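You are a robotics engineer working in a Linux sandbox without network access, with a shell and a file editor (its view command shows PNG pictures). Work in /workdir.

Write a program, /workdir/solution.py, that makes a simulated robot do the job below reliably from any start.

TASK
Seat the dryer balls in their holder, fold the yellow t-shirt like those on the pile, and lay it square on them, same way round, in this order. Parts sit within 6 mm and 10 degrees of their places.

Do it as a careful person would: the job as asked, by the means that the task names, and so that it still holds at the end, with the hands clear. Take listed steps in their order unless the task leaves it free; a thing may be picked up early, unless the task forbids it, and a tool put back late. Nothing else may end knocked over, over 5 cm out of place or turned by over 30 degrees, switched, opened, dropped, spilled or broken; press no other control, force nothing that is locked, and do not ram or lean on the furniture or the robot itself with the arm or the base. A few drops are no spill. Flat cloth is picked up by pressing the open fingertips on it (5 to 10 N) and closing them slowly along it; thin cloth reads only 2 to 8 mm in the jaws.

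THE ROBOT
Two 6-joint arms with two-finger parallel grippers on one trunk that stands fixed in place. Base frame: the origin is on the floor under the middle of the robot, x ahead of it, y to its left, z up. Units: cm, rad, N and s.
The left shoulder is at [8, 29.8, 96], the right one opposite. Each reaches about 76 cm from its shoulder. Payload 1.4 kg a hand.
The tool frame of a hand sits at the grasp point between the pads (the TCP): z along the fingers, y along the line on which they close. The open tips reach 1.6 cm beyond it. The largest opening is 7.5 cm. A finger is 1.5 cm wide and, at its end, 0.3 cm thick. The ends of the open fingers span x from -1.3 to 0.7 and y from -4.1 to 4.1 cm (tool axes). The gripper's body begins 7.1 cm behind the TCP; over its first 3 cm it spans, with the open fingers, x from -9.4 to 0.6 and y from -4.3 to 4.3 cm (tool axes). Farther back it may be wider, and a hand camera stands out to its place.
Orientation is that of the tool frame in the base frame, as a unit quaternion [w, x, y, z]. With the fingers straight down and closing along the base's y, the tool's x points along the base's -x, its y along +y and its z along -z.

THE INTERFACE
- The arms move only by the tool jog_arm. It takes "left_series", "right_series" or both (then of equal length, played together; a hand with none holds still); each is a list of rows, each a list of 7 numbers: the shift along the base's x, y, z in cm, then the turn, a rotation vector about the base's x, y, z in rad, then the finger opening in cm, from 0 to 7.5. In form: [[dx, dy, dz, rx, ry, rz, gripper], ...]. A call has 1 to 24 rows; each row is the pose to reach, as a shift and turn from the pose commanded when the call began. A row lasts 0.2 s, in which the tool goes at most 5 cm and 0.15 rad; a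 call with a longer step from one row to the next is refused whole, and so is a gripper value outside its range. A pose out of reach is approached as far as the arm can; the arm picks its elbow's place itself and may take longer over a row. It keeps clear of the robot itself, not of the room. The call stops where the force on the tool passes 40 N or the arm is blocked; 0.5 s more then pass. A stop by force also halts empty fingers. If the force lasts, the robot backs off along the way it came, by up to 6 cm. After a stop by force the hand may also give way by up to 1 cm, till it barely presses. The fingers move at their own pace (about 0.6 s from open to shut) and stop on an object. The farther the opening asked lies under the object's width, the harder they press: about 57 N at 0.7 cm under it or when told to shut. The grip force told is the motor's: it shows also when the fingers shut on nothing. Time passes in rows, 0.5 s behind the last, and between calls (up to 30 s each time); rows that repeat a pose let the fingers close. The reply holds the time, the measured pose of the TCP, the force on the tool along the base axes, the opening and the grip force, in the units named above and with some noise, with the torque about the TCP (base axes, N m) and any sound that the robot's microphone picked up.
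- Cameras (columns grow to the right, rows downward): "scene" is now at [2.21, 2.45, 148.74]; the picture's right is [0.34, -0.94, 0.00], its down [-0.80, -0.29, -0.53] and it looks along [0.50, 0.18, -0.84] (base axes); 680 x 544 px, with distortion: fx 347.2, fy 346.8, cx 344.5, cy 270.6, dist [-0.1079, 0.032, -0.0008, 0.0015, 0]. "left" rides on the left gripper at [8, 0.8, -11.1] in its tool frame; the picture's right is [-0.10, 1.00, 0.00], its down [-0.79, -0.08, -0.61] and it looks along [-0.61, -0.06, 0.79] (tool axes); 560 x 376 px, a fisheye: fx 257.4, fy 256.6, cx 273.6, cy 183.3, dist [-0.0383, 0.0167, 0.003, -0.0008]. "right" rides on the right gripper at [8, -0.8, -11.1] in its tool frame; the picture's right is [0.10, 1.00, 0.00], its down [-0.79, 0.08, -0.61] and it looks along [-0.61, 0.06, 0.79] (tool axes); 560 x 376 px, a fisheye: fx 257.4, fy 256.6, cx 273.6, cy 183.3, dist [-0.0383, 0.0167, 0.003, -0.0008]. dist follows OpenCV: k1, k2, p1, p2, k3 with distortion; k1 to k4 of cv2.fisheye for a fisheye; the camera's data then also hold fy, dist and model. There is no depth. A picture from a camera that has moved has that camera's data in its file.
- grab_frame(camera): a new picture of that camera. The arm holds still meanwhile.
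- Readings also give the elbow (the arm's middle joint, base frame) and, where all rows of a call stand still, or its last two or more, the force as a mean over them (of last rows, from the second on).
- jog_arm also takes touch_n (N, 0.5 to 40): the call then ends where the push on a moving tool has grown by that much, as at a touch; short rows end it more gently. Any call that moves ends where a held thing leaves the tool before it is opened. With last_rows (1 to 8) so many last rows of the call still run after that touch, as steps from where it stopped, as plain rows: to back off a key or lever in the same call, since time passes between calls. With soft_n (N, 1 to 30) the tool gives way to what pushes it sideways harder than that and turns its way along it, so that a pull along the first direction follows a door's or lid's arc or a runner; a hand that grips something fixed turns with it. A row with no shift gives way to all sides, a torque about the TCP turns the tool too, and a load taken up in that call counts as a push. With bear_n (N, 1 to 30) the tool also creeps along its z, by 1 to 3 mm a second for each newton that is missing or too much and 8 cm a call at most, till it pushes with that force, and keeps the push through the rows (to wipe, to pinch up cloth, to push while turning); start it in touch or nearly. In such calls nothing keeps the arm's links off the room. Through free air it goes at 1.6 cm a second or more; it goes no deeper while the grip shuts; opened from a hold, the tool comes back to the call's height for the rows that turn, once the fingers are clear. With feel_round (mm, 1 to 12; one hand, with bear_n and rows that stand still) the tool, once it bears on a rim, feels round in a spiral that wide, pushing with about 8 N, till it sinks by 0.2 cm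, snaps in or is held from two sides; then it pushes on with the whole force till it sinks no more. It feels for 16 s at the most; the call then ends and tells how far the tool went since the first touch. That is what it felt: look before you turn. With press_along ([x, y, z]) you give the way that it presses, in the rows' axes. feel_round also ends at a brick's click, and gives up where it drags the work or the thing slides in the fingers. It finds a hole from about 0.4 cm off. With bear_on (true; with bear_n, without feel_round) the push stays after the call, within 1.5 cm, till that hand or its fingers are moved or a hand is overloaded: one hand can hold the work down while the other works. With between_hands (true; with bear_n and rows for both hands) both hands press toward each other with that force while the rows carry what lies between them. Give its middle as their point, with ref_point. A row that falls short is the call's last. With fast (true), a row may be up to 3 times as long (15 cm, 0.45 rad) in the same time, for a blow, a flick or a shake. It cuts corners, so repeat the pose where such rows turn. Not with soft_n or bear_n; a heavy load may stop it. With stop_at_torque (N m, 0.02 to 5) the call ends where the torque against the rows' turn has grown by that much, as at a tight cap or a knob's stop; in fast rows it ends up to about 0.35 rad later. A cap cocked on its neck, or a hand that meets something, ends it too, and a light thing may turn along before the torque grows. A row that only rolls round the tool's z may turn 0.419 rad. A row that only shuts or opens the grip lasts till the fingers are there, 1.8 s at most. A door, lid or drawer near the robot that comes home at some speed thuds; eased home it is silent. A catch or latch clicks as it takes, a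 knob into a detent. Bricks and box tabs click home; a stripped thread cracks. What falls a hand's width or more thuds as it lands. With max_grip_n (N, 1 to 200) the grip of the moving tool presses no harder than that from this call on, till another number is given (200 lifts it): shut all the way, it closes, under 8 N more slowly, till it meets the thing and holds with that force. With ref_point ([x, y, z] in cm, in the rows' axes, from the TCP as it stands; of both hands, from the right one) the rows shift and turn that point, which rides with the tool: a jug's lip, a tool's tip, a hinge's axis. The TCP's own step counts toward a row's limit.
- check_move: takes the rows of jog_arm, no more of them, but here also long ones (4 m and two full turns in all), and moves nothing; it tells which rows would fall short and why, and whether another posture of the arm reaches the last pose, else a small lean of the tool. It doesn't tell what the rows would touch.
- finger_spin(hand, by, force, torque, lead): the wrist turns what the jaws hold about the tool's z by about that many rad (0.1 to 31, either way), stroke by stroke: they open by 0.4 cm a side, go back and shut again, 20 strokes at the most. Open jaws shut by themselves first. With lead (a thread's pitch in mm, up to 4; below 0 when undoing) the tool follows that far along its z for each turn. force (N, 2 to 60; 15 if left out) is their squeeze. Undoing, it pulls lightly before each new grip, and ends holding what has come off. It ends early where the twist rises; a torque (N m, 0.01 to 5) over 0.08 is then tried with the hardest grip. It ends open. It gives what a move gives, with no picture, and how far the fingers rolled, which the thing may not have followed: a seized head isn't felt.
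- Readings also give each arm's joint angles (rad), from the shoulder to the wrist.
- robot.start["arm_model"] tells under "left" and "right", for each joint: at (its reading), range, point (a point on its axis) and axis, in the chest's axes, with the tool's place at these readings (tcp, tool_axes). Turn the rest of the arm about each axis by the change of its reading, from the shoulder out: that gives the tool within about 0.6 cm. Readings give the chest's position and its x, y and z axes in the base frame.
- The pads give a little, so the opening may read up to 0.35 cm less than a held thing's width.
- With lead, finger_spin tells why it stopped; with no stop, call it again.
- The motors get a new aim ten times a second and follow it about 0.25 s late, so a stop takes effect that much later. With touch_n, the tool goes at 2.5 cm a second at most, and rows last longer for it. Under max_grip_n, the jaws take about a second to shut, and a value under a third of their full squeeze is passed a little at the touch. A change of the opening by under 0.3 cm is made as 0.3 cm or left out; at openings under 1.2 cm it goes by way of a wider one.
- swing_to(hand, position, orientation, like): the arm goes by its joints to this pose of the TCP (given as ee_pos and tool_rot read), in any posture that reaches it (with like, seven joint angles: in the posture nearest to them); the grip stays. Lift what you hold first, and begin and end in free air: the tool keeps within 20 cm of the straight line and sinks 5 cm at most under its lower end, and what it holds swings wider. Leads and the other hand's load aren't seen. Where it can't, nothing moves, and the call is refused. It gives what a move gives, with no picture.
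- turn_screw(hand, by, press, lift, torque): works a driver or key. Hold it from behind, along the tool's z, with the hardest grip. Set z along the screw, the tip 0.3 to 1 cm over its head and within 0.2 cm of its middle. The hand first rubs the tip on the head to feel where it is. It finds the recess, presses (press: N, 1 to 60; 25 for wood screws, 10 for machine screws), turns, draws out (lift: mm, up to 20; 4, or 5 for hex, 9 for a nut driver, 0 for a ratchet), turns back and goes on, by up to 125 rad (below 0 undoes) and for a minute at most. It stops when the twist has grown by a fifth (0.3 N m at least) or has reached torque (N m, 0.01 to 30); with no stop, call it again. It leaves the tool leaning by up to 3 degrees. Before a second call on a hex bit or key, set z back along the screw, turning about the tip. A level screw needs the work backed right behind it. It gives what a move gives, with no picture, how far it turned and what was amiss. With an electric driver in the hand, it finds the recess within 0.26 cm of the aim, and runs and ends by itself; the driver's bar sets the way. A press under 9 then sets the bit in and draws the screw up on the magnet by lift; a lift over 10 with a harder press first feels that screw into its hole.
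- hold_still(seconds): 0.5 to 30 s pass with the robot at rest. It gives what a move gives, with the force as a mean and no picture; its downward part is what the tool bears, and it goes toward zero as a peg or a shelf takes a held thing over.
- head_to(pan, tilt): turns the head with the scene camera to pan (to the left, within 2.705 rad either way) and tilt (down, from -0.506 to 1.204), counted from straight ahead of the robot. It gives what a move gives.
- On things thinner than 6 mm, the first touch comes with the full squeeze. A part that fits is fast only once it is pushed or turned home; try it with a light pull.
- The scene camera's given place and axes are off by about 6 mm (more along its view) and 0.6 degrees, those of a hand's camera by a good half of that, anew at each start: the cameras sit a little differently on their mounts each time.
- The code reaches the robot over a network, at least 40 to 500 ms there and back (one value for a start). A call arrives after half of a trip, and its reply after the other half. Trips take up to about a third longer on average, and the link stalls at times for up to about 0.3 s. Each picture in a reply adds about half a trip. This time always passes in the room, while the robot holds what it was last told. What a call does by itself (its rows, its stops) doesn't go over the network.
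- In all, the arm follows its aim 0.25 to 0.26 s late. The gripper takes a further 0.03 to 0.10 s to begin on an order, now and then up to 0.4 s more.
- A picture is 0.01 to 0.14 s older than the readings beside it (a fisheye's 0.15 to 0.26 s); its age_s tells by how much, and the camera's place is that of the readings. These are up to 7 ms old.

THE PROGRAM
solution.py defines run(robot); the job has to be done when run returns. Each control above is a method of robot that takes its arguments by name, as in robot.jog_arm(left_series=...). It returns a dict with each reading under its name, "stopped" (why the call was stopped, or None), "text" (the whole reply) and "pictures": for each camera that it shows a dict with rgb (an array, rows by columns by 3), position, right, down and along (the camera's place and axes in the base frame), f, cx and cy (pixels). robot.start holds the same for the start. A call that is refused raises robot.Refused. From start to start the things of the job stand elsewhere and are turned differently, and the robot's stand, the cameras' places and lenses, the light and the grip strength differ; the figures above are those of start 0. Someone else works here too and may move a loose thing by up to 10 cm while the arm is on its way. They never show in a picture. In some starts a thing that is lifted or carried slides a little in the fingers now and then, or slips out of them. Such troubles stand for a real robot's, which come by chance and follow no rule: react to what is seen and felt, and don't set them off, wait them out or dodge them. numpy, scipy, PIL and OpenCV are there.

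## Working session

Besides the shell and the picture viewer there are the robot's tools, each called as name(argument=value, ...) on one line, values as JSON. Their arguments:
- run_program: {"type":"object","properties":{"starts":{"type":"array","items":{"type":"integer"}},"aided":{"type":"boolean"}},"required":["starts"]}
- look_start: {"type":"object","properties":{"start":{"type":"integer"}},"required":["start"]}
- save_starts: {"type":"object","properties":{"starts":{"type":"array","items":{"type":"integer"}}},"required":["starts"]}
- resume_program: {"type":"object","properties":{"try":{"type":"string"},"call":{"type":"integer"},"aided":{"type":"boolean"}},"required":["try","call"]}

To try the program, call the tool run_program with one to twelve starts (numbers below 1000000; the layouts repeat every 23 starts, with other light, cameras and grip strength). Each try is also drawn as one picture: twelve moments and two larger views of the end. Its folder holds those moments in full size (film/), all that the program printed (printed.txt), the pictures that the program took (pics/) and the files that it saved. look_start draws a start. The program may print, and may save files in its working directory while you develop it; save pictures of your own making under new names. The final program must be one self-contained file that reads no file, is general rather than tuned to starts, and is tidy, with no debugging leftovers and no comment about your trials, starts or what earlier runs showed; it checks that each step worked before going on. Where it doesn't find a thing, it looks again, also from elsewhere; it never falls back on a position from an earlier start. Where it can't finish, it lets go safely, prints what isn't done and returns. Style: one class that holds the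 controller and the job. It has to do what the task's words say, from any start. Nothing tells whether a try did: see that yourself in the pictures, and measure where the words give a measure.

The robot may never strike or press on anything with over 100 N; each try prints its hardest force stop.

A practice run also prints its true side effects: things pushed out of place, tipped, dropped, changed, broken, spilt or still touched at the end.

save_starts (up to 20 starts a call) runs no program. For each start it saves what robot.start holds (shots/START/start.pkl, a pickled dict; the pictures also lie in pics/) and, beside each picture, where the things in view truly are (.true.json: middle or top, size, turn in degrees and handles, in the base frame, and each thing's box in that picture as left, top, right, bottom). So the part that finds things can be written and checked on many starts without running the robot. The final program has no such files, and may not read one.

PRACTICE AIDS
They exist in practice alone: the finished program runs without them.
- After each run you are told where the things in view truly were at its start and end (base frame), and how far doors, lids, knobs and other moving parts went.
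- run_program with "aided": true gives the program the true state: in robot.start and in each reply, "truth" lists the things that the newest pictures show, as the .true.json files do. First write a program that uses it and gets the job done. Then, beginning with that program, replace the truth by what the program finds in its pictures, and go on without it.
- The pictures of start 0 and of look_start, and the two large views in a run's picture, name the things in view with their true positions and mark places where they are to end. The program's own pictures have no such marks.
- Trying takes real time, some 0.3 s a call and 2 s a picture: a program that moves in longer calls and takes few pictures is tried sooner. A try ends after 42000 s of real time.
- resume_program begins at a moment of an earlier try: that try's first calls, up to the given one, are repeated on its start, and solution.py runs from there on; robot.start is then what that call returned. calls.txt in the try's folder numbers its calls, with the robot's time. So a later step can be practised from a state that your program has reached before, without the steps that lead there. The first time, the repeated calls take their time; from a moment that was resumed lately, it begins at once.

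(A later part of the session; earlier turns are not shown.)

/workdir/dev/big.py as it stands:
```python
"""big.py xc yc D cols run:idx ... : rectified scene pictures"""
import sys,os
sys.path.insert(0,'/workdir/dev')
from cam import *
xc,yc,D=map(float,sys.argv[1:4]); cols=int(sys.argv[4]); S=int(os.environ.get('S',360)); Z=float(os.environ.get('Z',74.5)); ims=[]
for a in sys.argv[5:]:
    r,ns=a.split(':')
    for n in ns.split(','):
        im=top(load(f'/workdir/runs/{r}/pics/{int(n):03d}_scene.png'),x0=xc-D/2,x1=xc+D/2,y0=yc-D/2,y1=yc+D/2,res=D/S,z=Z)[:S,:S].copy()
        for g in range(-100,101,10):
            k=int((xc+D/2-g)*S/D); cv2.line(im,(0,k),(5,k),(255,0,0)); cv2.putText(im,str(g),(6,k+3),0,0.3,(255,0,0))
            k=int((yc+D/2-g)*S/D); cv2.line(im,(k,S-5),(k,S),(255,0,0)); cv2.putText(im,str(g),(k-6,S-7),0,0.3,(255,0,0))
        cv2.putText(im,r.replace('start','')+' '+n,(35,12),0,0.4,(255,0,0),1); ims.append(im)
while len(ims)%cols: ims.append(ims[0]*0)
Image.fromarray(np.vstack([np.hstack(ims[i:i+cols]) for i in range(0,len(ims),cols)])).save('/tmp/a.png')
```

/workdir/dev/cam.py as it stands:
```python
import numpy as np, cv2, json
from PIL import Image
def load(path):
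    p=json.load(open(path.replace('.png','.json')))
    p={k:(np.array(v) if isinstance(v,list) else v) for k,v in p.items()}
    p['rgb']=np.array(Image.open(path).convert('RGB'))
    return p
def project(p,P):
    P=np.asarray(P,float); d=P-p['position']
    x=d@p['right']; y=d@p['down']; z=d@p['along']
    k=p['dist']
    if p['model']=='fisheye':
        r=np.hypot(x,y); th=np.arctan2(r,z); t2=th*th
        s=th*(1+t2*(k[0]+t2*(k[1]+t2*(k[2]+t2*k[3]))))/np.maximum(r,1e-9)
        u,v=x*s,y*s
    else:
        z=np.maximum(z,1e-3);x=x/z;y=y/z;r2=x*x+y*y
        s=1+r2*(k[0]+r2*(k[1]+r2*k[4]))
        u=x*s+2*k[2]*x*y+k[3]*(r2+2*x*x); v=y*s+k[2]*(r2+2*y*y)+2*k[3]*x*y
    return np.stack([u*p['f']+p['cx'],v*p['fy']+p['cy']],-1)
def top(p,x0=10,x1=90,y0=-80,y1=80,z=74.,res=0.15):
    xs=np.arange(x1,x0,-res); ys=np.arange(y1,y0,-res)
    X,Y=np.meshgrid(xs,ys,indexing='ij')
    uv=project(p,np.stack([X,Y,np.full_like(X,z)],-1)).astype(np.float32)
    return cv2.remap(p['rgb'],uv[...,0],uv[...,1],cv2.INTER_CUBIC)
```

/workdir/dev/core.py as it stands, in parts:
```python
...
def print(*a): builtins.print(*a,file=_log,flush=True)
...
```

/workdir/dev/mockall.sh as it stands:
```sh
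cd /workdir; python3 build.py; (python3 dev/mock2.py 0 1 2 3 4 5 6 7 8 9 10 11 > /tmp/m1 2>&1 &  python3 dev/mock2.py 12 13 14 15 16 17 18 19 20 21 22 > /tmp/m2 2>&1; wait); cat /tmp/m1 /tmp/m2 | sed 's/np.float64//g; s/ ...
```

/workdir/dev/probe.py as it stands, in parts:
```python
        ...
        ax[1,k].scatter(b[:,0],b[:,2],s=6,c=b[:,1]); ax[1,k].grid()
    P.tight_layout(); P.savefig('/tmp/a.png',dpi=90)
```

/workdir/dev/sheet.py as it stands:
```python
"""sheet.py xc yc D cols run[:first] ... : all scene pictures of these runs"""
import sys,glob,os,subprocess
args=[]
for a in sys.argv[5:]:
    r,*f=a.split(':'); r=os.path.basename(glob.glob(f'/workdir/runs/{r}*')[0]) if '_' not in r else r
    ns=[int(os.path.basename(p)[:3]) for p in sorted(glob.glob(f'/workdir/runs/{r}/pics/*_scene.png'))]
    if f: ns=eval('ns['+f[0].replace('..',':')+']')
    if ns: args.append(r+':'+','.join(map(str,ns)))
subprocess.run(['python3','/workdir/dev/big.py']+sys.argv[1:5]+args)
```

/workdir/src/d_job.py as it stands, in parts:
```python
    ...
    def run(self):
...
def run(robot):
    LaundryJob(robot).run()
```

View /tmp/b.png

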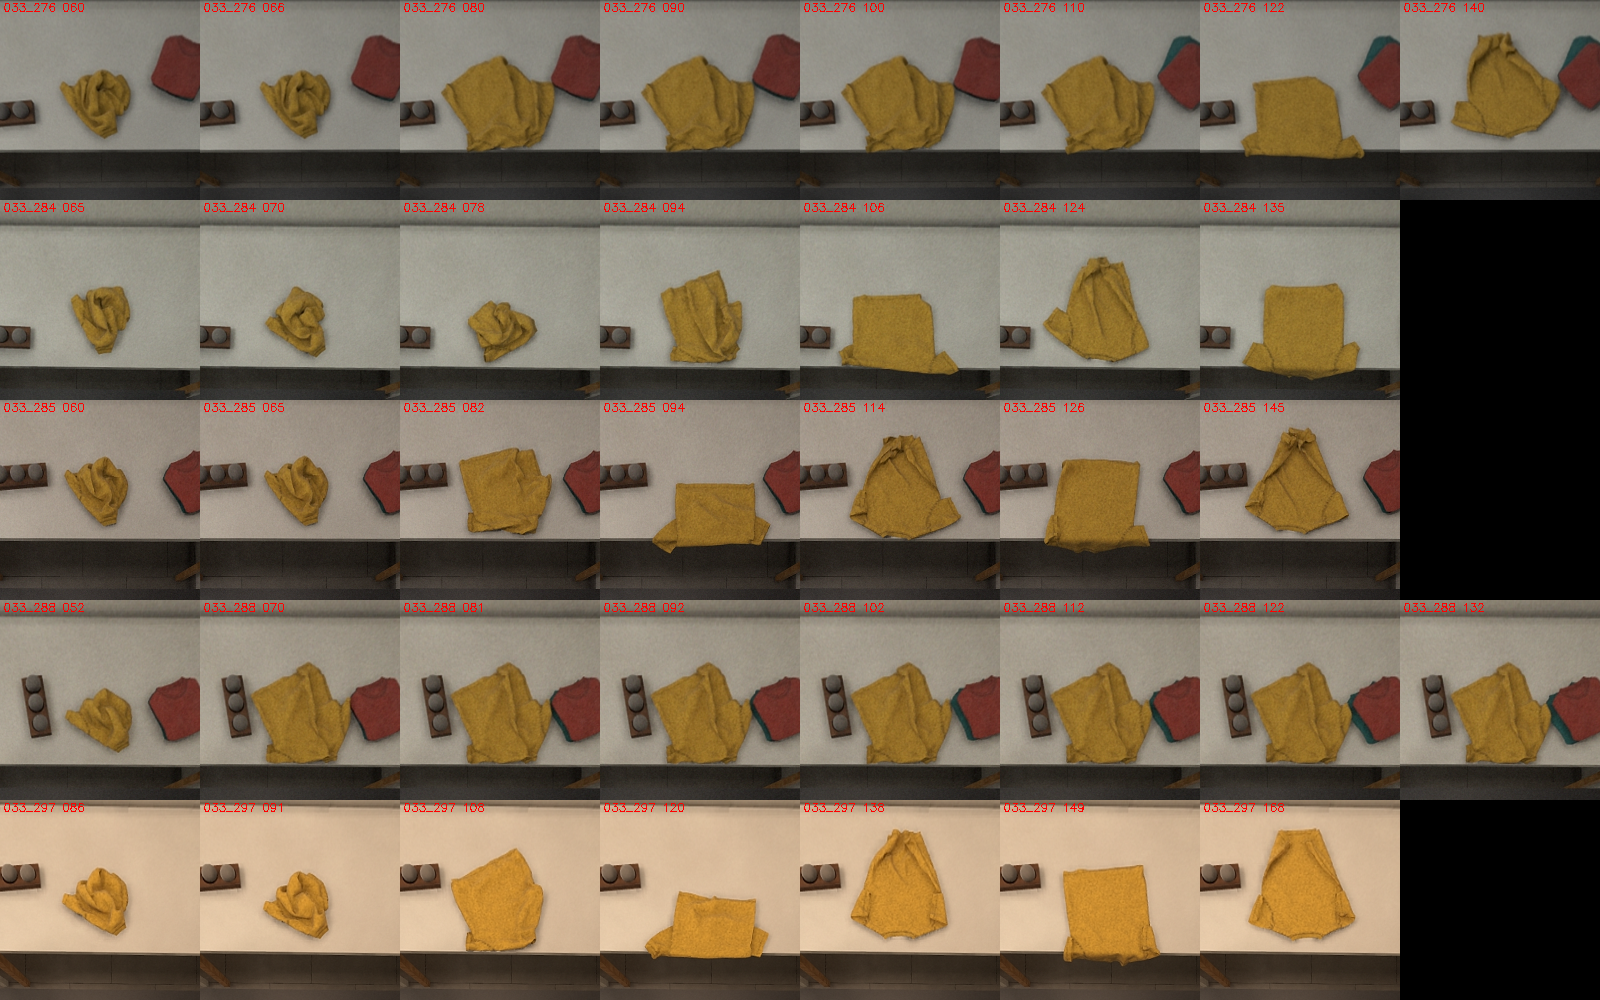

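```bash
cd /workdir; python3 - <<'E'
from PIL import Image
import glob
rows=[]
for s in (280,286,289,290,295):
    ps=sorted(glob.glob(f'runs/033_start{s}/pics/*_scene.png'))
    print(s,[p[-13:-10] for p in ps[-9:]])
E
for s in 280 286 289 290 295; do echo == $s; sed 's/np.float64//g; s/array//g; s/  */ /g' runs/033_start$s/log.txt | sed -n '/^HALF/,$p' | cut -c1-200; done
```

```text
280 ['158', '165', '167', '169', '171', '173', '175', '177', '181']
286 ['161', '163', '165', '167', '169', '171', '173', '175', '180']
289 ['133', '141', '145', '159', '161', '164', '165', '173', '175']
290 ['128', '130', '132', '136', '150', '152', '156', '157', '165']
295 ['147', '149', '151', '155', '169', '171', '174', '175', '183']
== 280
HALF 39.22 pull 8.83 {'left': ([35.2, -6.1]), 'right': ([37.7, 6.1])}
 stance [(-86, 10, 49)] gap 99 cost 12.0
 shift left [ 0. -0.5] + [-0.8 -0.2] n 105 cost 0.25
 touch left [ 33.4 -11.5 74.7] target [ 33.4 -11.4 73.7] goal [ 32.6 -11.9] [-0.9, -0.6, 4.7]
 closed left 218.9 [ 33.5 -11.8 74.6] [0.1, 0.2, 7.8] 0.1
 drawn True 220.5 [(([ 33.6, -11.7, 76.4]), 0.1, [1.2, -1.3, -0.1])]
 stance [(94, 0, 31)] gap 99 cost 0.0
 shift right [0.1 0.7] + [-0.6 1. ] n 147 cost 0.16
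 touch right [ 32. -22.6 74.2] target [ 31.9 -22.5 73.4] goal [ 31.3 -21.5] [-2.2, 0.8, 10.0]
 closed right 230.3 [ 32.1 -21.5 74.1] [-0.4, -0.7, 7.9] 0.2
 drawn True 232.0 [(([ 25.9, -11.7, 81.5]), 0.1, [0.5, -2.3, -0.8]), (([ 24.9, -22.7, 81.9]), 0.2, [1.3, 0.7, -0.4])]
 hem 2.0 [-9.5 7.8]
 drawn True 235.7 [(([54.9, -8.8, 76.6]), 0.1, [-2.5, 2.1, 1.1]), (([ 58.2, -19.2, 76.6]), 0.2, [0.7, -0.1, 0.2])]
LOOK 243.2 4479 area 386 []
 packet [ 49.7 -15.5] 19.0 L 21.12 W 22.46 fill 0.81
SURVEY 243.2 4481 edge 21.4 holder [47.6 14.8] -168.33 0.88 pile [ 49.9 -58.3] 38.25 0.68
 packet [ 49.5 -15.4] 18.0 L 20.88 W 22.39 fill 0.81
CARRY [ 41. -18.2 74. ] [ 43.5 -63.2 79.7] turn 20.25 -90
 stance [(-72, 0, 9)] gap 99 cost 0.0
 shift right [-0.3 1.3] + [-0.4 -0.2] n 132 cost 0.13
 touch right [ 40.9 -16.8 74.6] target [ 40.7 -16.9 73.4] goal [ 40.3 -17.1] [-1.0, -1.7, 5.8]
 closed right 251.9 [ 41.2 -16.7 74.5] [0.6, 0.2, 5.1] 0.3
 drawn True 254.7 [(([ 48.7, -14.4, 100.3]), 0.3, [-2.1, -0.9, -2.4])]
 drawn True 258.0 [(([ 57.7, -50.3, 100.9]), 0.28, [3.4, -1.2, 1.6])]
 drawn True 259.4 [(([ 53.9, -53.3, 94.6]), 0.28, [-4.2, 2.1, -1.2])]
 drawn True 260.7 [(([ 48.7, -57.4, 89.4]), 0.28, [2.4, -1.9, 0.5])]
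 drawn True 262.6 [(([ 43.5, -61.6, 81.1]), 0.28, [1.3, -0.5, 0.1])]
 watch 2.26 0.77 -9.6 0.52 swing -2.23
 drawn True 263.9 [(([ 43. , -64.4, 81. ]), 0.28, [-3.0, 3.7, 0.5])]
 watch 0.25 0.31 -3.6 0.54 swing -0.85
 drawn True 265.0 [(([ 43.3, -65.2, 80.9]), 0.28, [4.2, -3.3, -0.3])]
 watch -0.3 0.11 -1.2 0.54 swing -0.28
 drawn True 266.1 [(([ 43. , -65.5, 79.8]), 0.28, [-0.9, 3.0, 1.4])]
FAILED time
== 286
HALF 38.77 pull 7.37 {'left': ([37.2, -6.1]), 'right': ([36.6, 6.1])}
 stance [(-94, 0, 32)] gap 99 cost 0.0
 shift left [ 0.4 -0.2] + [-0.1 0. ] n 202 cost 0.2
 touch left [31. 17.5 74.4] target [31. 17.4 73.4] goal [30.9 17.4] [-3.5, -0.2, 11.9]
 closed left 210.0 [31.9 17.3 74.4] [-0.5, -0.8, 9.0] 0.42
 drawn True 211.8 [(([31.7, 17.6, 76.8]), 0.18, [-0.6, -0.7, 0.0])]
 stance [(86, 0, 41)] gap 99 cost 0.0
 STOPPED 218.0 None [('right hand out of reach, approached as far as the arm can', 'row 5 (row 5: the arm would meet the other arm; short by 0.6 cm and 0.0 rad)')] [([31. , 5. , 74.6])]
 shift right [ 0.6 -0.6] + [ 0.2 -0.1] n 45 cost 0.16
 touch right [31. 5. 74.6] target [30.9 4.9 73.4] goal [31.1 4.8] [-0.9, -0.4, 2.4]
 STOPPED 219.6 None [('right hand out of reach, approached as far as the arm can', 'row 5 (row 5: the arm would meet the other arm; short by 0.6 cm and 0.0 rad)')] [([31. , 4.6, 74.5])]
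 closed right 219.6 [31. 4.6 74.5] [-0.8, -0.3, 3.6] 3.17
 drawn True 221.4 [(([26. , 18.4, 82. ]), 0.18, [2.0, -0.2, -0.1]), (([26.1, 4.7, 80.8]), 0.19, [0.8, 0.2, -1.7])]
 hem 0.31 [-8. 6.2]
 drawn True 225.3 [(([60.5, 16.8, 76.3]), 0.18, [-3.5, -0.5, 1.1]), (([59.7, 3.2, 75.9]), 0.19, [3.0, 1.2, -0.6])]
LOOK 233.4 4381 area 358 []
 packet [52.6 11.2] -13.0 L 19.95 W 22.11 fill 0.81
SURVEY 233.4 4382 edge 21.2 holder [33.8 61.8] 100.38 0.66 pile [ 41. -25.2] -16.5 1.05
 packet [52.2 11. ] -14.0 L 19.99 W 22.02 fill 0.8
CARRY [43.6 13.2 74. ] [ 33.3 -23. 79.7] turn -2.5 90
 stance [(76, 28, 28)] gap 99 cost 33.6
 shift right [ 0.7 -0.6] + [0.4 0.6] n 226 cost 0.19
 touch right [44.6 12.9 75. ] target [44.2 12.5 74.2] goal [44.8 13.7] [0.1, 0.9, 2.3]
 closed right 243.3 [45.4 14.1 74.7] [-0.5, -0.1, 5.6] 0.29
 drawn True 246.2 [(([53.1, 11.2, 99.4]), 0.27, [-3.0, -2.6, -2.2])]
 drawn True 249.7 [(([ 52.8, -27.8, 100.8]), 0.27, [2.2, -0.3, 0.6])]
 drawn True 251.2 [(([ 48.3, -26.6, 94.1]), 0.27, [1.5, 0.3, 0.6])]
 drawn True 252.4 [(([ 41.9, -24.6, 88.9]), 0.27, [3.2, -0.6, 0.6])]
 drawn True 254.1 [(([ 35.6, -22.8, 80.4]), 0.27, [2.1, -1.6, 0.5])]
 watch 4.71 -0.06 26.4 0.32 swing 5.1
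 drawn True 255.4 [(([ 33.7, -20.1, 80.5]), 0.27, [-0.1, 0.2, 0.9])]
 watch 3.15 -1.47 16.8 0.33 swing 3.96
 drawn True 256.7 [(([ 31.8, -17.4, 80.4]), 0.27, [1.8, 0.4, -0.2])]
 watch -1.67 3.89 -20.4 0.31 swing -5.86
 drawn True 257.8 [(([ 31.2, -19.2, 80.5]), 0.27, [1.1, 1.3, -0.1])]
 watch 0.26 -0.86 16.8 0.3 swing 3.66
 drawn True 259.0 [(([ 31.2, -17.5, 80.3]), 0.27, [-0.4, -1.6, -0.1])]
 drawn True 259.9 [(([ 31.2, -17.4, 79.5]), 0.27, [0.5, -1.1, 0.4])]
FAILED time
== 289
HALF 39.38 pull 8.6 {'left': ([37.8, -6.1]), 'right': ([36.4, 6.1])}
 stance [(-91, 0, 37)] gap 99 cost 0.0
 shift left [-1.4 0.5] + [-0.2 0.3] n 196 cost 0.13
 touch left [30.3 1.7 74.6] target [30.2 1.8 73.4] goal [30. 2.1] [-1.1, 0.6, 7.5]
 closed left 234.9 [30.5 2. 74.6] [0.0, -0.1, 5.4] 0.24
 drawn True 236.8 [(([30.6, 2.1, 76.6]), 0.24, [-0.2, -0.5, 0.7])]
 stance [(89, 0, 31)] gap 99 cost 0.0
 shift right [-1.1 1.2] + [-0.2 -0.7] n 100 cost 0.18
 touch right [31.7 -9.8 74.2] target [31.7 -9.7 73.4] goal [ 31.5 -10.4] [-2.1, -0.4, 7.2]
 closed right 247.0 [ 32.2 -10.5 74.1] [-0.4, -0.3, 6.0] 0.43
 drawn True 248.9 [(([23.9, 2.4, 82. ]), 0.24, [0.9, -2.1, 0.4]), (([ 25.4, -10.7, 82. ]), 0.35, [1.5, 0.9, -0.7])]
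 hem 2.01 [-5.6 9.4]
 drawn True 252.9 [(([57.6, 0.1, 76.8]), 0.24, [-2.9, -0.4, 1.1]), (([ 56.2, -13.2, 76.8]), 0.35, [1.5, 0.7, 0.1])]
LOOK 260.3 4831 area 350 []
 packet [51.7 -7.6] 0.0 L 20.6 W 20.8 fill 0.82
SURVEY 260.3 4833 edge 27.4 holder [45.8 28. ] 165.99 0.71 pile [ 54. -41.4] -2.25 0.87
 packet [51.3 -7.5] 0.0 L 20.2 W 20.6 fill 0.83
CARRY [42.3 -7.5 74. ] [ 45.9 -41.1 79.7] turn -2.25 90
 stance [(90, 0, 0)] gap 99 cost 0.0
 shift right [-1.3 0.8] + [ 0.1 -0.2] n 216 cost 0.19
 touch right [41.1 -6.6 74.2] target [41. -6.7 73.4] goal [41.1 -6.9] [-3.4, -1.3, 3.8]
 closed right 272.4 [42. -6.7 74.2] [-0.4, 0.2, 7.3] 0.38
 drawn True 275.7 [(([ 49.7, -6.8, 100.3]), 0.35, [3.5, 1.9, 1.5])]
 drawn True 279.5 [(([ 63.3, -41.3, 100.4]), 0.35, [4.1, -0.7, 0.6])]
FAILED time
== 290
HALF 38.33 pull 15.16 {'left': ([36.6, -6.1]), 'right': ([36.5, 6.1])}
 stance [(-96, 0, 35)] gap 99 cost 0.0
 shift left [-0.4 -0.2] + [-0.4 -0.3] n 185 cost 0.33
 touch left [38.9 12. 74.6] target [38.8 12.1 73.4] goal [38.4 11.8] [-1.9, 0.5, 7.1]
 closed left 236.9 [39. 11.7 74.6] [-0.2, -0.3, 6.8] 0.13
 drawn True 238.9 [(([39.1, 11.8, 77. ]), 0.11, [-2.7, 0.4, 1.8])]
 stance [(84, 0, 36)] gap 99 cost 0.0
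 STOPPED 245.4 None [('right hand out of reach, approached as far as the arm can', 'row 4 (row 4: the arm would meet the other arm; short by 0.3 cm and 0.0 rad)')] [([37.6, 0.8, 74.7])]
 shift right [-0.5 0.4] + [-0.8 -0.2] n 150 cost 0.15
 touch right [37.6 0.8 74.7] target [37.7 0.6 73.4] goal [36.9 0.4] [1.9, 1.0, 3.5]
 STOPPED 247.6 None [('right hand out of reach, approached as far as the arm can', 'row 5 (row 5: the arm would meet the other arm; short by 0.8 cm and 0.0 rad)')] [([37.1, 0.1, 74.6])]
 closed right 247.6 [37.1 0.1 74.6] [-0.9, 1.3, 3.4] 3.17
 drawn True 249.9 [(([25.7, 13.6, 81.8]), 0.11, [2.7, 0.0, -0.1]), (([23.7, 0.8, 81.1]), 0.2, [1.6, 1.6, -1.2])]
 hem 0.6 [-5.8 8.6]
 drawn True 254.1 [(([59.1, 8.8, 76.6]), 0.11, [0.1, 0.3, 0.0]), (([57.2, -3.6, 76. ]), 0.2, [1.8, 1.0, 1.2])]
LOOK 263.2 4864 area 335 []
 packet [51.4 4.5] 2.0 L 19.17 W 21.82 fill 0.8
SURVEY 263.2 4866 edge 31.8 holder [56. 51.5] -139.71 0.77 pile [ 47.4 -33.5] 16.5 0.91
 packet [51.2 4.5] 2.0 L 19.16 W 21.58 fill 0.81
CARRY [42.7 4.2 74. ] [ 40.1 -35.7 79.7] turn 14.5 90
 stance [(92, 0, 0)] gap 99 cost 17.76
 shift right [-1. 0.3] + [ 0. -0.1] n 214 cost 0.19
 touch right [41.7 4.4 74.8] target [41.7 4.5 73.4] goal [41.7 4.4] [0.8, 2.9, 5.8]
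 closed right 275.6 [42.5 4.6 74.7] [-0.7, -2.2, 4.5] 0.41
 drawn True 278.8 [(([50.3, 4.6, 99.7]), 0.38, [1.2, -0.1, 0.3])]
FAILED time
== 295
HALF 38.48 pull 14.81 {'left': ([37.3, -6.1]), 'right': ([36.9, 6.1])}
 stance [(-91, 0, 34)] gap 99 cost 0.0
 shift left [-1.1 -0.2] + [ 0.1 -1. ] n 161 cost 0.25
 touch left [36.7 6.8 74.4] target [36.7 6.6 73.4] goal [36.8 5.6] [-0.3, -0.5, 8.0]
 closed left 257.6 [37.4 5.7 74.6] [-1.6, 0.0, 6.2] 0.23
 drawn True 259.5 [(([37.5, 6.1, 76.7]), 0.19, [1.3, 0.1, -0.2])]
 stance [(89, 0, 35)] gap 99 cost 0.0
 shift right [-1.2 -0.4] + [ 0.1 -0.5] n 157 cost 0.12
 touch right [36.8 -5.8 74.4] target [36.8 -5.8 73.4] goal [36.9 -6.3] [-2.0, -0.8, 6.7]
 closed right 269.9 [37.5 -6.1 74.4] [-1.3, 0.1, 6.1] 0.23
 drawn True 272.2 [(([24.4, 6.6, 81.7]), 0.19, [2.2, -1.0, -0.6]), (([24.2, -6.5, 81.7]), 0.23, [1.4, 1.0, -0.4])]
 hem 1.43 [-7.3 8.7]
 drawn True 276.3 [(([58.5, 5.2, 76.5]), 0.19, [-0.6, 0.5, 2.3]), (([57.6, -7.7, 76.7]), 0.23, [3.2, 0.6, -0.5])]
LOOK 284.0 5032 area 319 []
 packet [53.5 -0.1] -1.0 L 20.97 W 19.56 fill 0.78
SURVEY 284.0 5035 edge 32.6 holder [54.2 38.4] 45.84 0.92 pile [ 56.5 -38.1] 15.75 0.85
 packet [53.2 -0.2] -3.0 L 20.98 W 19.45 fill 0.78
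CARRY [43.9 0.3 74. ] [ 48.4 -40.4 79.7] turn 18.75 90
 stance [(72, 0, 0)] gap 99 cost 15.0
 shift right [-1.2 -0.7] + [-0.5 1.2] n 102 cost 0.13
 touch right [42.9 -0.2 74.7] target [42.7 -0.4 73.4] goal [42.2 0.8] [-3.2, -3.0, 3.0]
 closed right 296.5 [42.6 0.8 74.6] [-0.8, -1.1, 3.5] 0.3
 drawn True 299.6 [(([ 50.6, 0.7, 100.3]), 0.3, [-3.2, -2.0, -1.7])]
FAILED time
```

```bash
cd /workdir; python3 - <<'E'
import sys,glob,os
sys.path.insert(0,'dev')
from cam import *
def tile(run,n,xc,yc,D=44,S=300,z=75):
    im=top(load(f'runs/{run}/pics/{n:03d}_scene.png'),x0=xc-D/2,x1=xc+D/2,y0=yc-D/2,y1=yc+D/2,res=D/S,z=z)[:S,:S].copy()
    cv2.putText(im,f'{run[-3:]} {n}',(3,12),0,0.45,(255,0,0),1); return im
rows=[]
for s,lane in ((280,-15),(286,10),(289,-4),(290,4),(295,0)):
    r=f'033_start{s}'
    ns=[int(p[-13:-10]) for p in sorted(glob.glob(f'runs/{r}/pics/*_scene.png'))]
    k={280:158,286:153,289:164,290:156,295:174}[s]
    i=ns.index(k)
    if s==280: i-=0
    print(s,ns[i-6:])
    pick=[n for n in ns if n<k][-4:]+[k]
    rows.append(np.hstack([tile(r,n,49,lane) for n in pick]))
Image.fromarray(np.vstack(rows)).save('/tmp/a.png')
E
```

```text
280 [126, 134, 138, 152, 154, 157, 158, 165, 167, 169, 171, 173, 175, 177, 181]
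286 [126, 128, 132, 146, 148, 152, 153, 161, 163, 165, 167, 169, 171, 173, 175, 180]
289 [128, 133, 141, 145, 159, 161, 164, 165, 173, 175]
290 [128, 130, 132, 136, 150, 152, 156, 157, 165]
295 [147, 149, 151, 155, 169, 171, 174, 175, 183]
```

View /tmp/a.png

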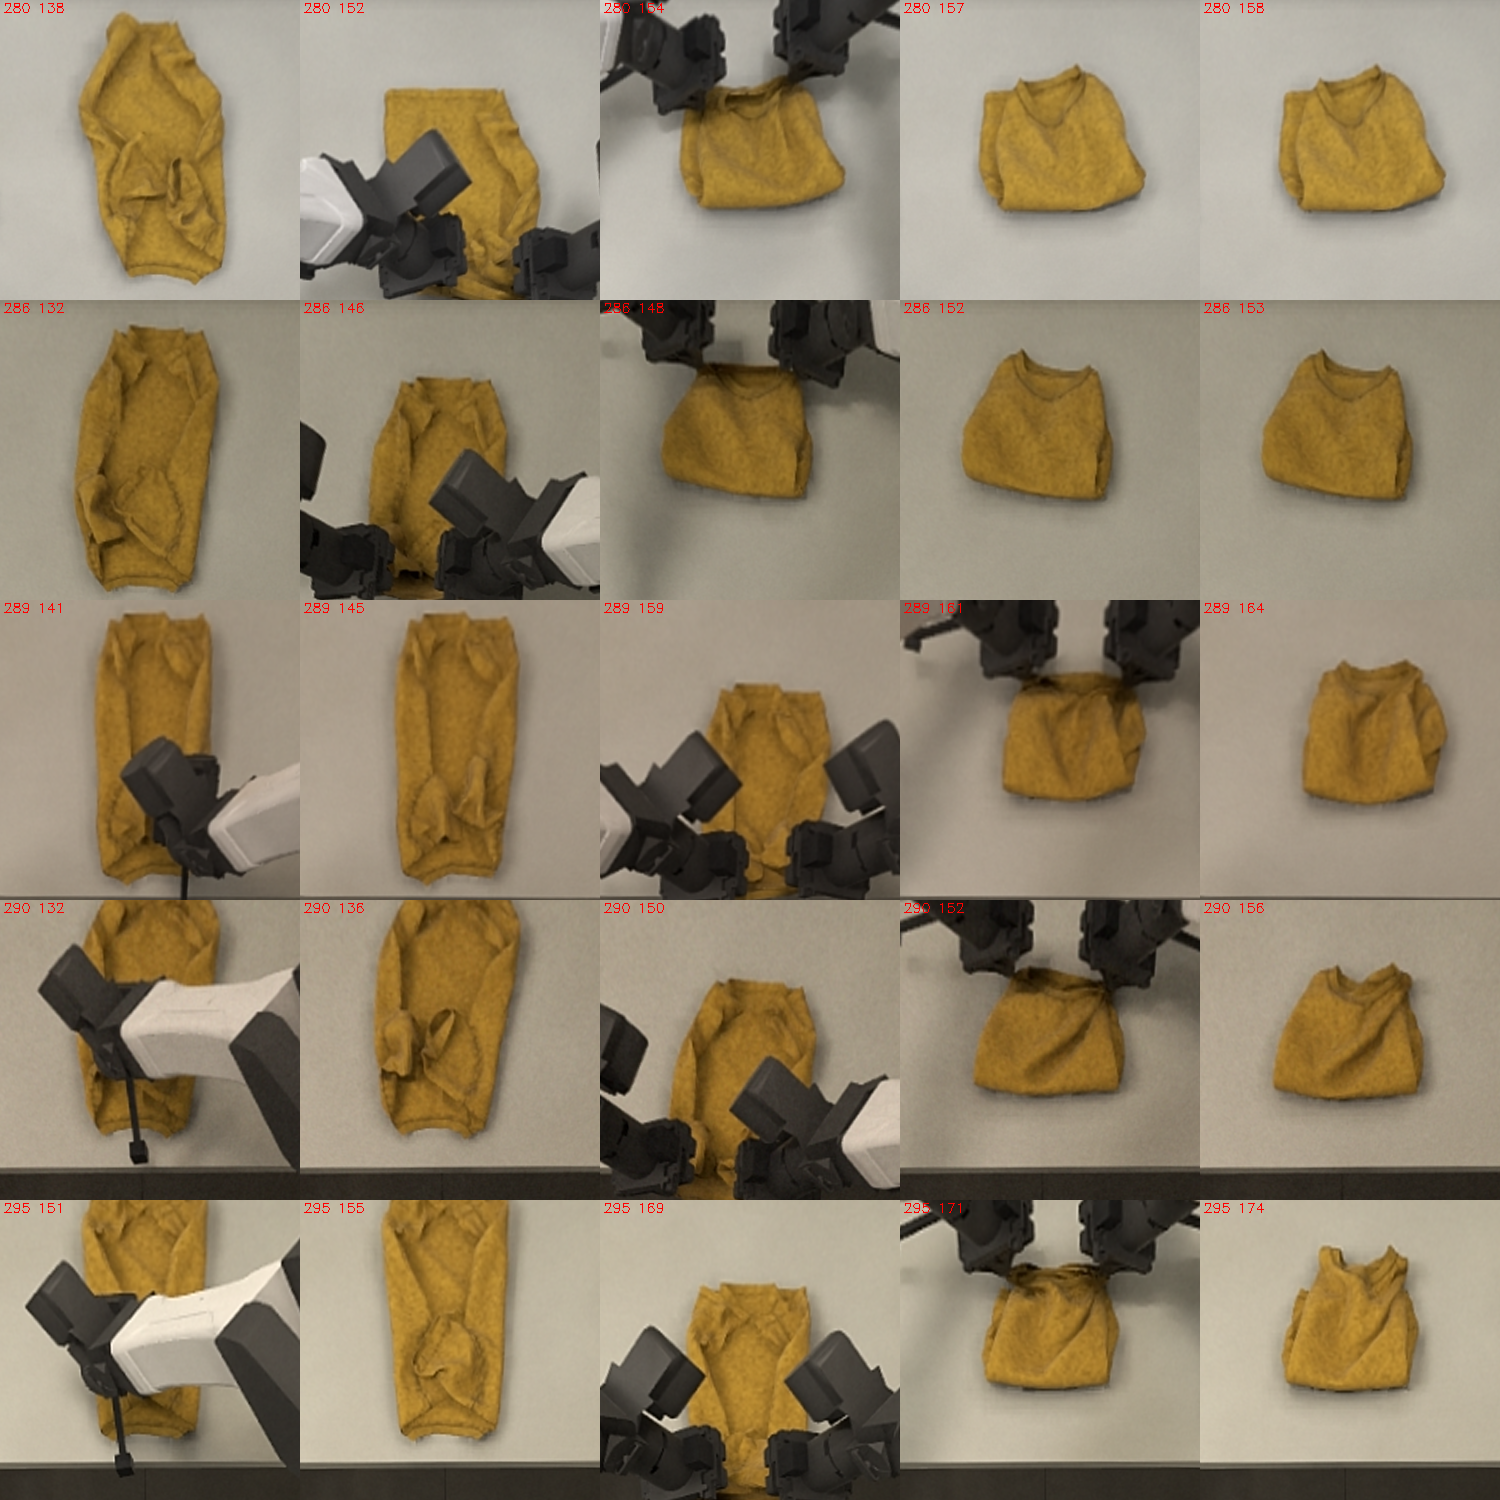

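```bash
cd /workdir; python3 - <<'E'
import sys,glob,os
sys.path.insert(0,'dev')
from cam import *
def tile(run,n,xc,yc,D=44,S=300,z=79):
    im=top(load(f'runs/{run}/pics/{n:03d}_scene.png'),x0=xc-D/2,x1=xc+D/2,y0=yc-D/2,y1=yc+D/2,res=D/S,z=z)[:S,:S].copy()
    cv2.putText(im,f'{run[-3:]} {n}',(3,12),0,0.45,(255,0,0),1); return im
rows=[]
rows.append(np.hstack([tile('033_start280',n,50,-58) for n in (158,169,171,173,181)]))
rows.append(np.hstack([tile('033_start286',n,41,-25) for n in (153,165,167,169,180)]))
rows.append(np.hstack([tile('033_start280',165,49,-15,60),tile('033_start286',161,49,10,60),tile('033_start289',173,49,-5,60),tile('033_start289',175,55,-40,60),tile('033_start295',183,49,0,60)]))
Image.fromarray(np.vstack(rows)).save('/tmp/a.png')
E
```

```text
(no output)
```

View /tmp/a.png

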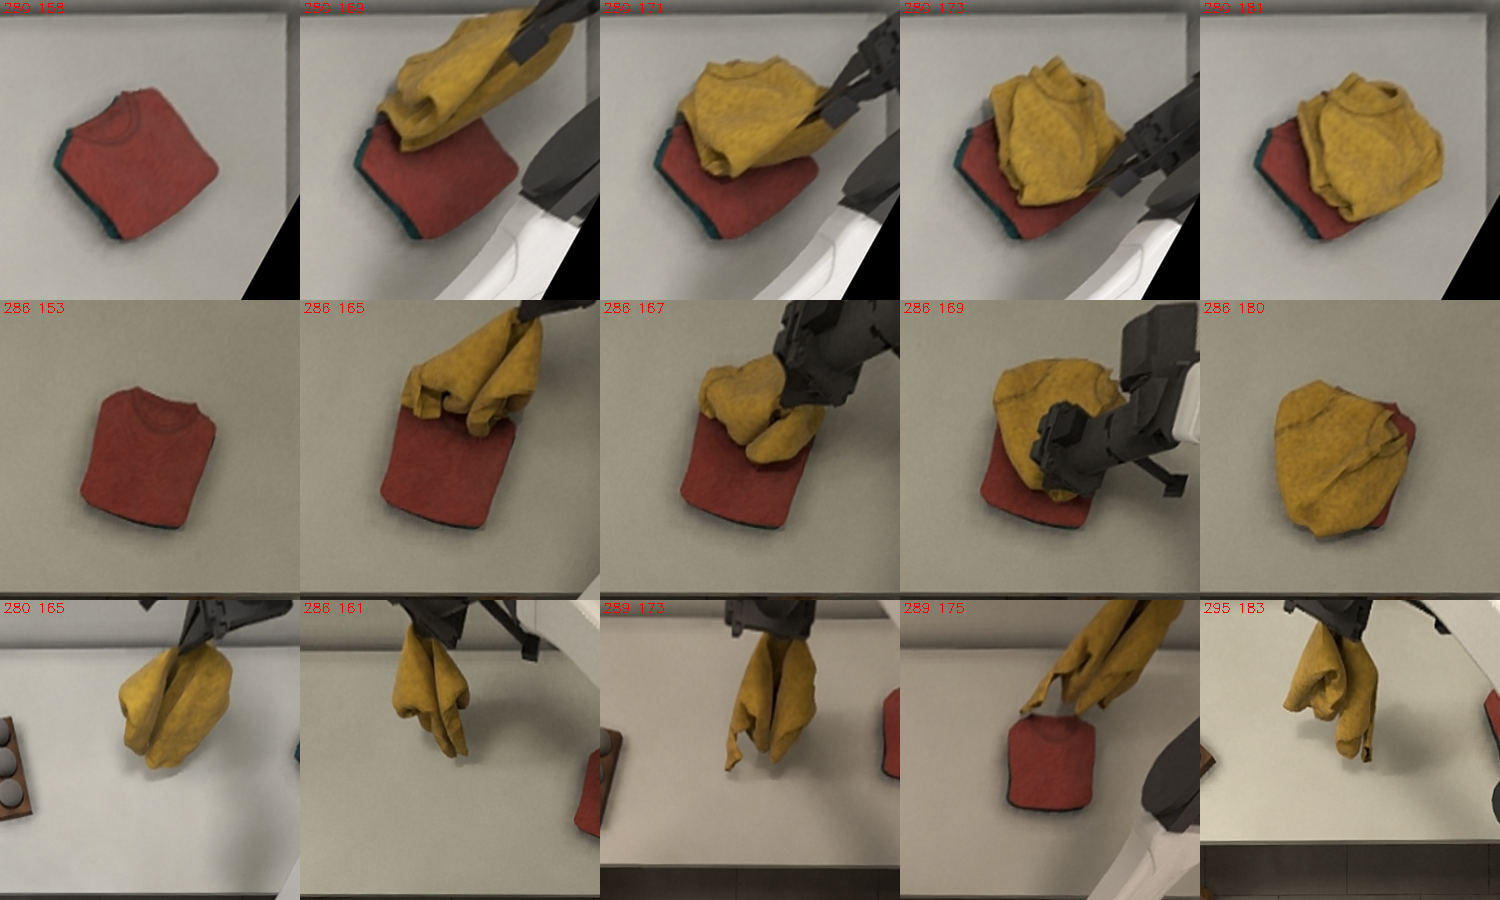

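View /workdir/runs/033_start280/film.png

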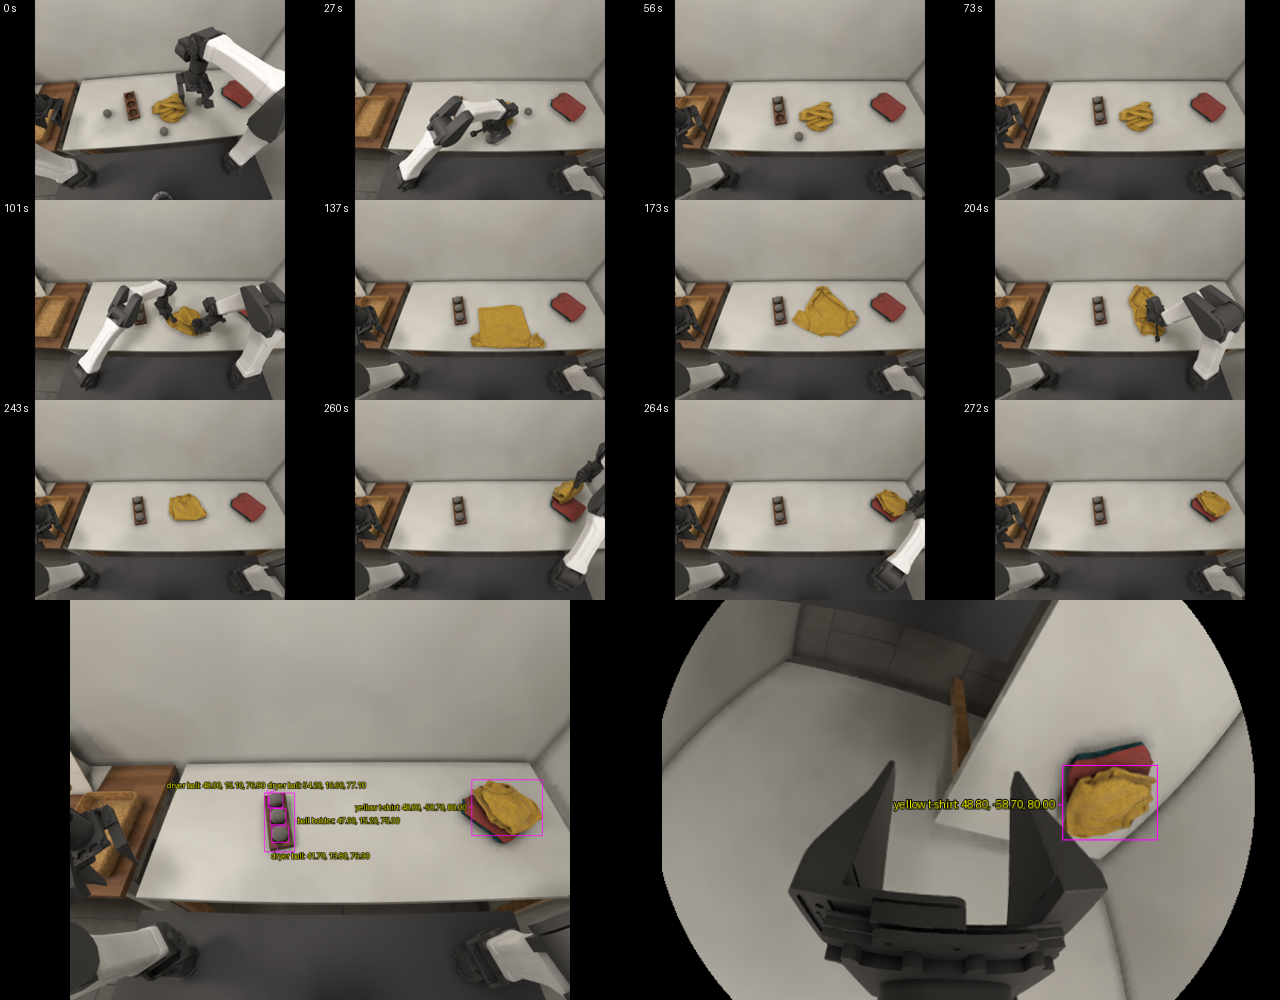

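```bash
cd /workdir; which gcc g++ cc clang tcc rustc go as ld node; python3 -V; pip list 2>/dev/null | head -50; nproc; ls dev; ls runs | awk -F_ '{print $1}' | uniq -c | tr '\n' ';'; for r in 016 017 018 019 020 021 022 023 024 026 027 028 029; do d=$(ls -d runs/${r}_* | head -1); echo "$d $(ls $d/pics | grep -c scene.png) $(tail -1 $d/calls.txt | cut -c1-60)"; done
```

```text
Python 3.13.15
2
__pycache__
base.py
big.py
cam.py
core.py
data.py
e1.py
e10.py
e11.py
e12.py
e13.py
e14.py
e15.py
e16.py
e17.py
e2.py
e3.py
e4.py
e5.py
e6.py
e7.py
e8.py
e9.py
ed.py
lanes.py
layouts.py
lib.py
log.sh
mock.py
mock2.py
mockall.sh
pinches.py
probe.py
probe2.py
roll.py
shadow.py
sheet.py
stage.py
t1.py
t2.py
t3.py
tops.py
tv.py
      1 002;      1 004;      1 005;     12 006;      6 007;      6 008;     11 009;      1 010;      1 011;      1 012;      6 013;      6 014;      6 015;      6 016;      1 017;      1 018;      1 019;      1 020;      1 021;      1 022;      1 023;      1 024;      6 025;      1 026;      1 027;      1 028;      1 029;     12 030;     12 031;      3 032;     12 033;runs/016_start108 20 104 242.7 s grab_frame
runs/017_start85 4 77 173.1 s grab_frame
runs/018_start85 5 84 191.9 s grab_frame
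runs/019_start85 3 68 150.6 s check_move
runs/020_start85 4 93 211.3 s grab_frame
runs/021_start85 7 109 235.9 s grab_frame
runs/022_start85 7 109 236.2 s grab_frame
runs/023_start85 3 116 246.1 s grab_frame
runs/024_start85 3 116 246.0 s grab_frame
runs/026_start85 2 64 145.0 s grab_frame
runs/027_start85 10 89 173.4 s grab_frame
runs/028_start85 19 146 191.5 s jog_arm
runs/029_start85 21 138 252.9 s grab_framewhich: no gcc in (/usr/local/sbin:/usr/local/bin:/usr/sbin:/usr/bin:/sbin:/bin)
which: no g++ in (/usr/local/sbin:/usr/local/bin:/usr/sbin:/usr/bin:/sbin:/bin)
which: no cc in (/usr/local/sbin:/usr/local/bin:/usr/sbin:/usr/bin:/sbin:/bin)
which: no clang in (/usr/local/sbin:/usr/local/bin:/usr/sbin:/usr/bin:/sbin:/bin)
which: no tcc in (/usr/local/sbin:/usr/local/bin:/usr/sbin:/usr/bin:/sbin:/bin)
which: no rustc in (/usr/local/sbin:/usr/local/bin:/usr/sbin:/usr/bin:/sbin:/bin)
which: no go in (/usr/local/sbin:/usr/local/bin:/usr/sbin:/usr/bin:/sbin:/bin)
which: no as in (/usr/local/sbin:/usr/local/bin:/usr/sbin:/usr/bin:/sbin:/bin)
which: no ld in (/usr/local/sbin:/usr/local/bin:/usr/sbin:/usr/bin:/sbin:/bin)
which: no node in (/usr/local/sbin:/usr/local/bin:/usr/sbin:/usr/bin:/sbin:/bin)
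```

```bash
cd /workdir; for r in 021 022 023 024 028 029; do echo $r $(ls runs/${r}_*/pics | grep scene.png | cut -c1-3); done; S=220 Z=77 python3 dev/sheet.py 48 -28 64 7 020_start85:-1.. 021_start85:1.. 022_start85:0.. 023_start85 024_start85; cp /tmp/a.png /tmp/b.png;  S=190 D=60 python3 dev/stage.py 4 $(ls -d runs/030_* | xargs -n1 basename | sed 's/$/:-5..-1/'); python3 - <<'E'
from PIL import Image
import numpy as np
a=np.array(Image.open('/tmp/a.png')); h=a.shape[0]//2
Image.fromarray(np.hstack([a[:h],a[h:]])).save('/tmp/a.png')
E
python3 -c "
import importlib
for m in ('numba','mujoco','torch','jax','cffi','llvmlite','numexpr','scipy','cv2'):
    try: print(m, importlib.import_module(m).__version__)
    except Exception as e: print(m,'no')"
```

```text
021 125 126 133 135 137 139 142
022 126 127 134 136 138 140 143
023 145 146 152
024 146 147 153
028 079 081 100 108 110 112 116 124 126 128 130 132 134 139 145 151 157 163 169
029 079 081 082 091 093 095 097 099 101 106 115 124 133 142 146 147 156 158 160 162 166
numba no
mujoco 3.10.0
torch no
jax no
cffi no
llvmlite no
numexpr no
scipy 1.16.1
cv2 4.12.0Traceback (most recent call last):
  File "/workdir/dev/stage.py", line 8, in <module>
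    lane=float(re.search(r'LANE (\S+)',log)[1]); T=[float(t) for t in re.findall(r'LOOK (\S+)',log)]
               ~~~~~~~~~~~~~~~~~~~~~~~~~~~~^^^
TypeError: 'NoneType' object is not subscriptable
```

View /tmp/b.png

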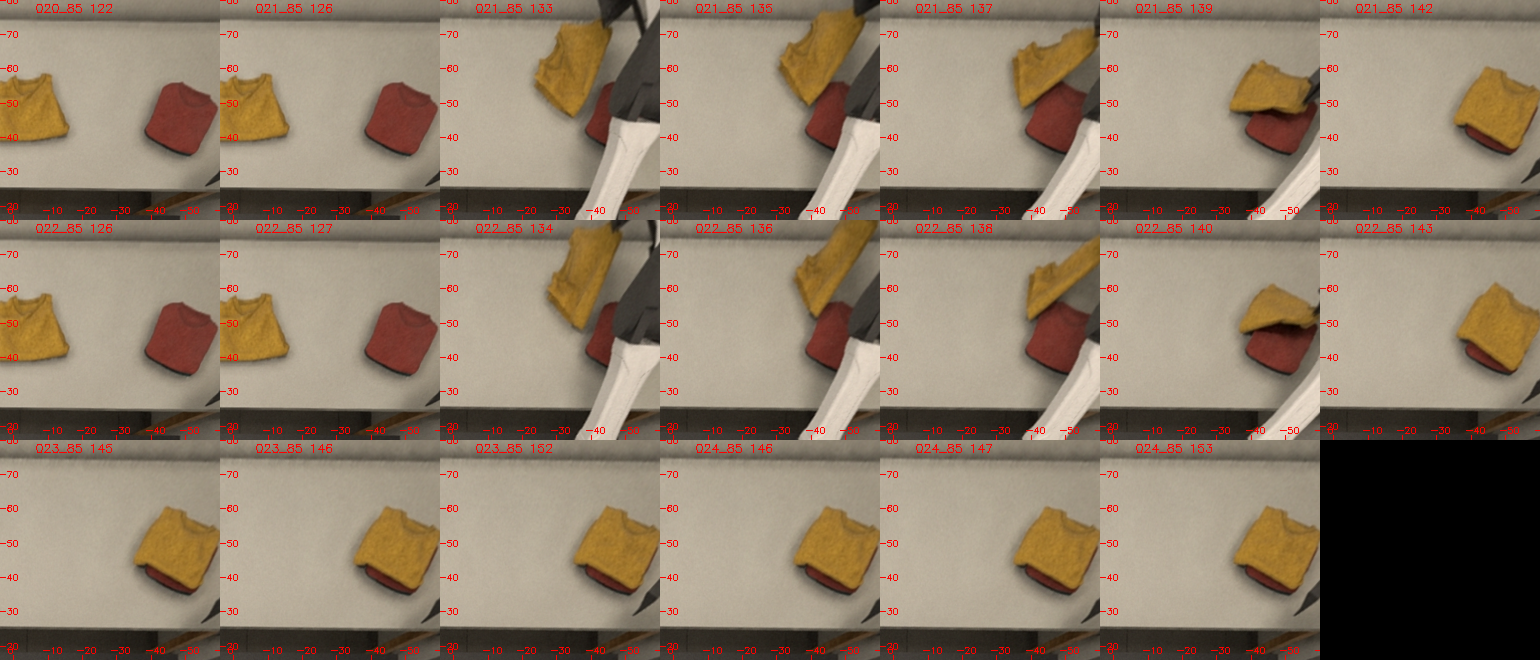

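View /tmp/a.png

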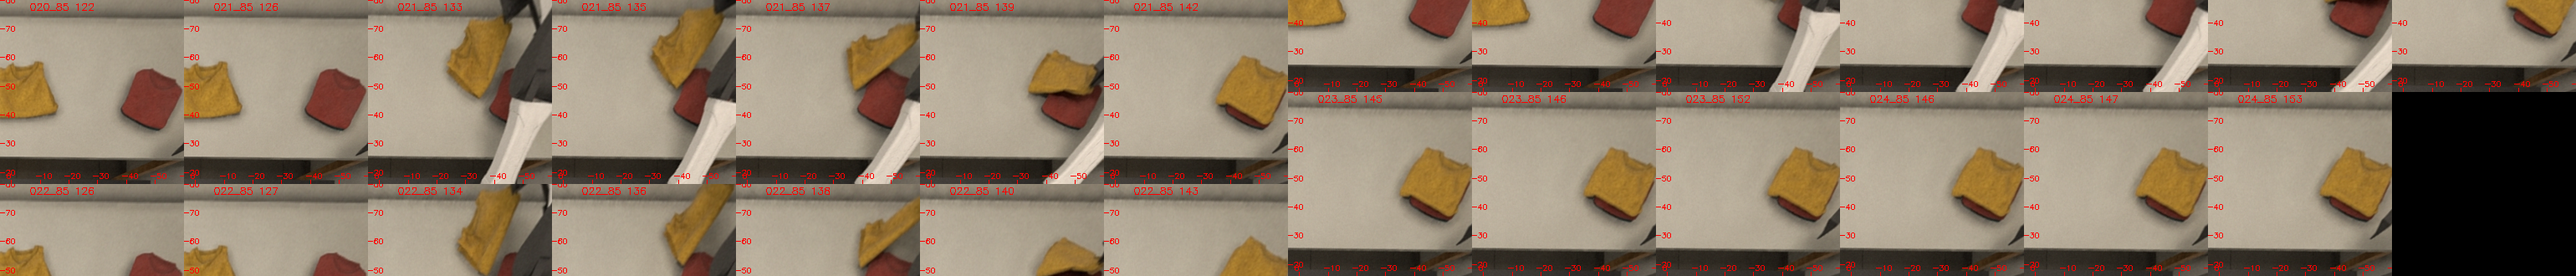

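```bash
cd /workdir; grep -L LANE runs/030_*/log.txt; S=190 D=60 python3 dev/stage.py 8 $(grep -l LANE runs/030_*/log.txt | xargs -n1 dirname | xargs -n1 basename | sed 's/$/:-8../'); sed -n '/def carry_to_pile/,/def stack_shirt/p' src_v2/d_job.py
```

```text
runs/030_start268/log.txt
```

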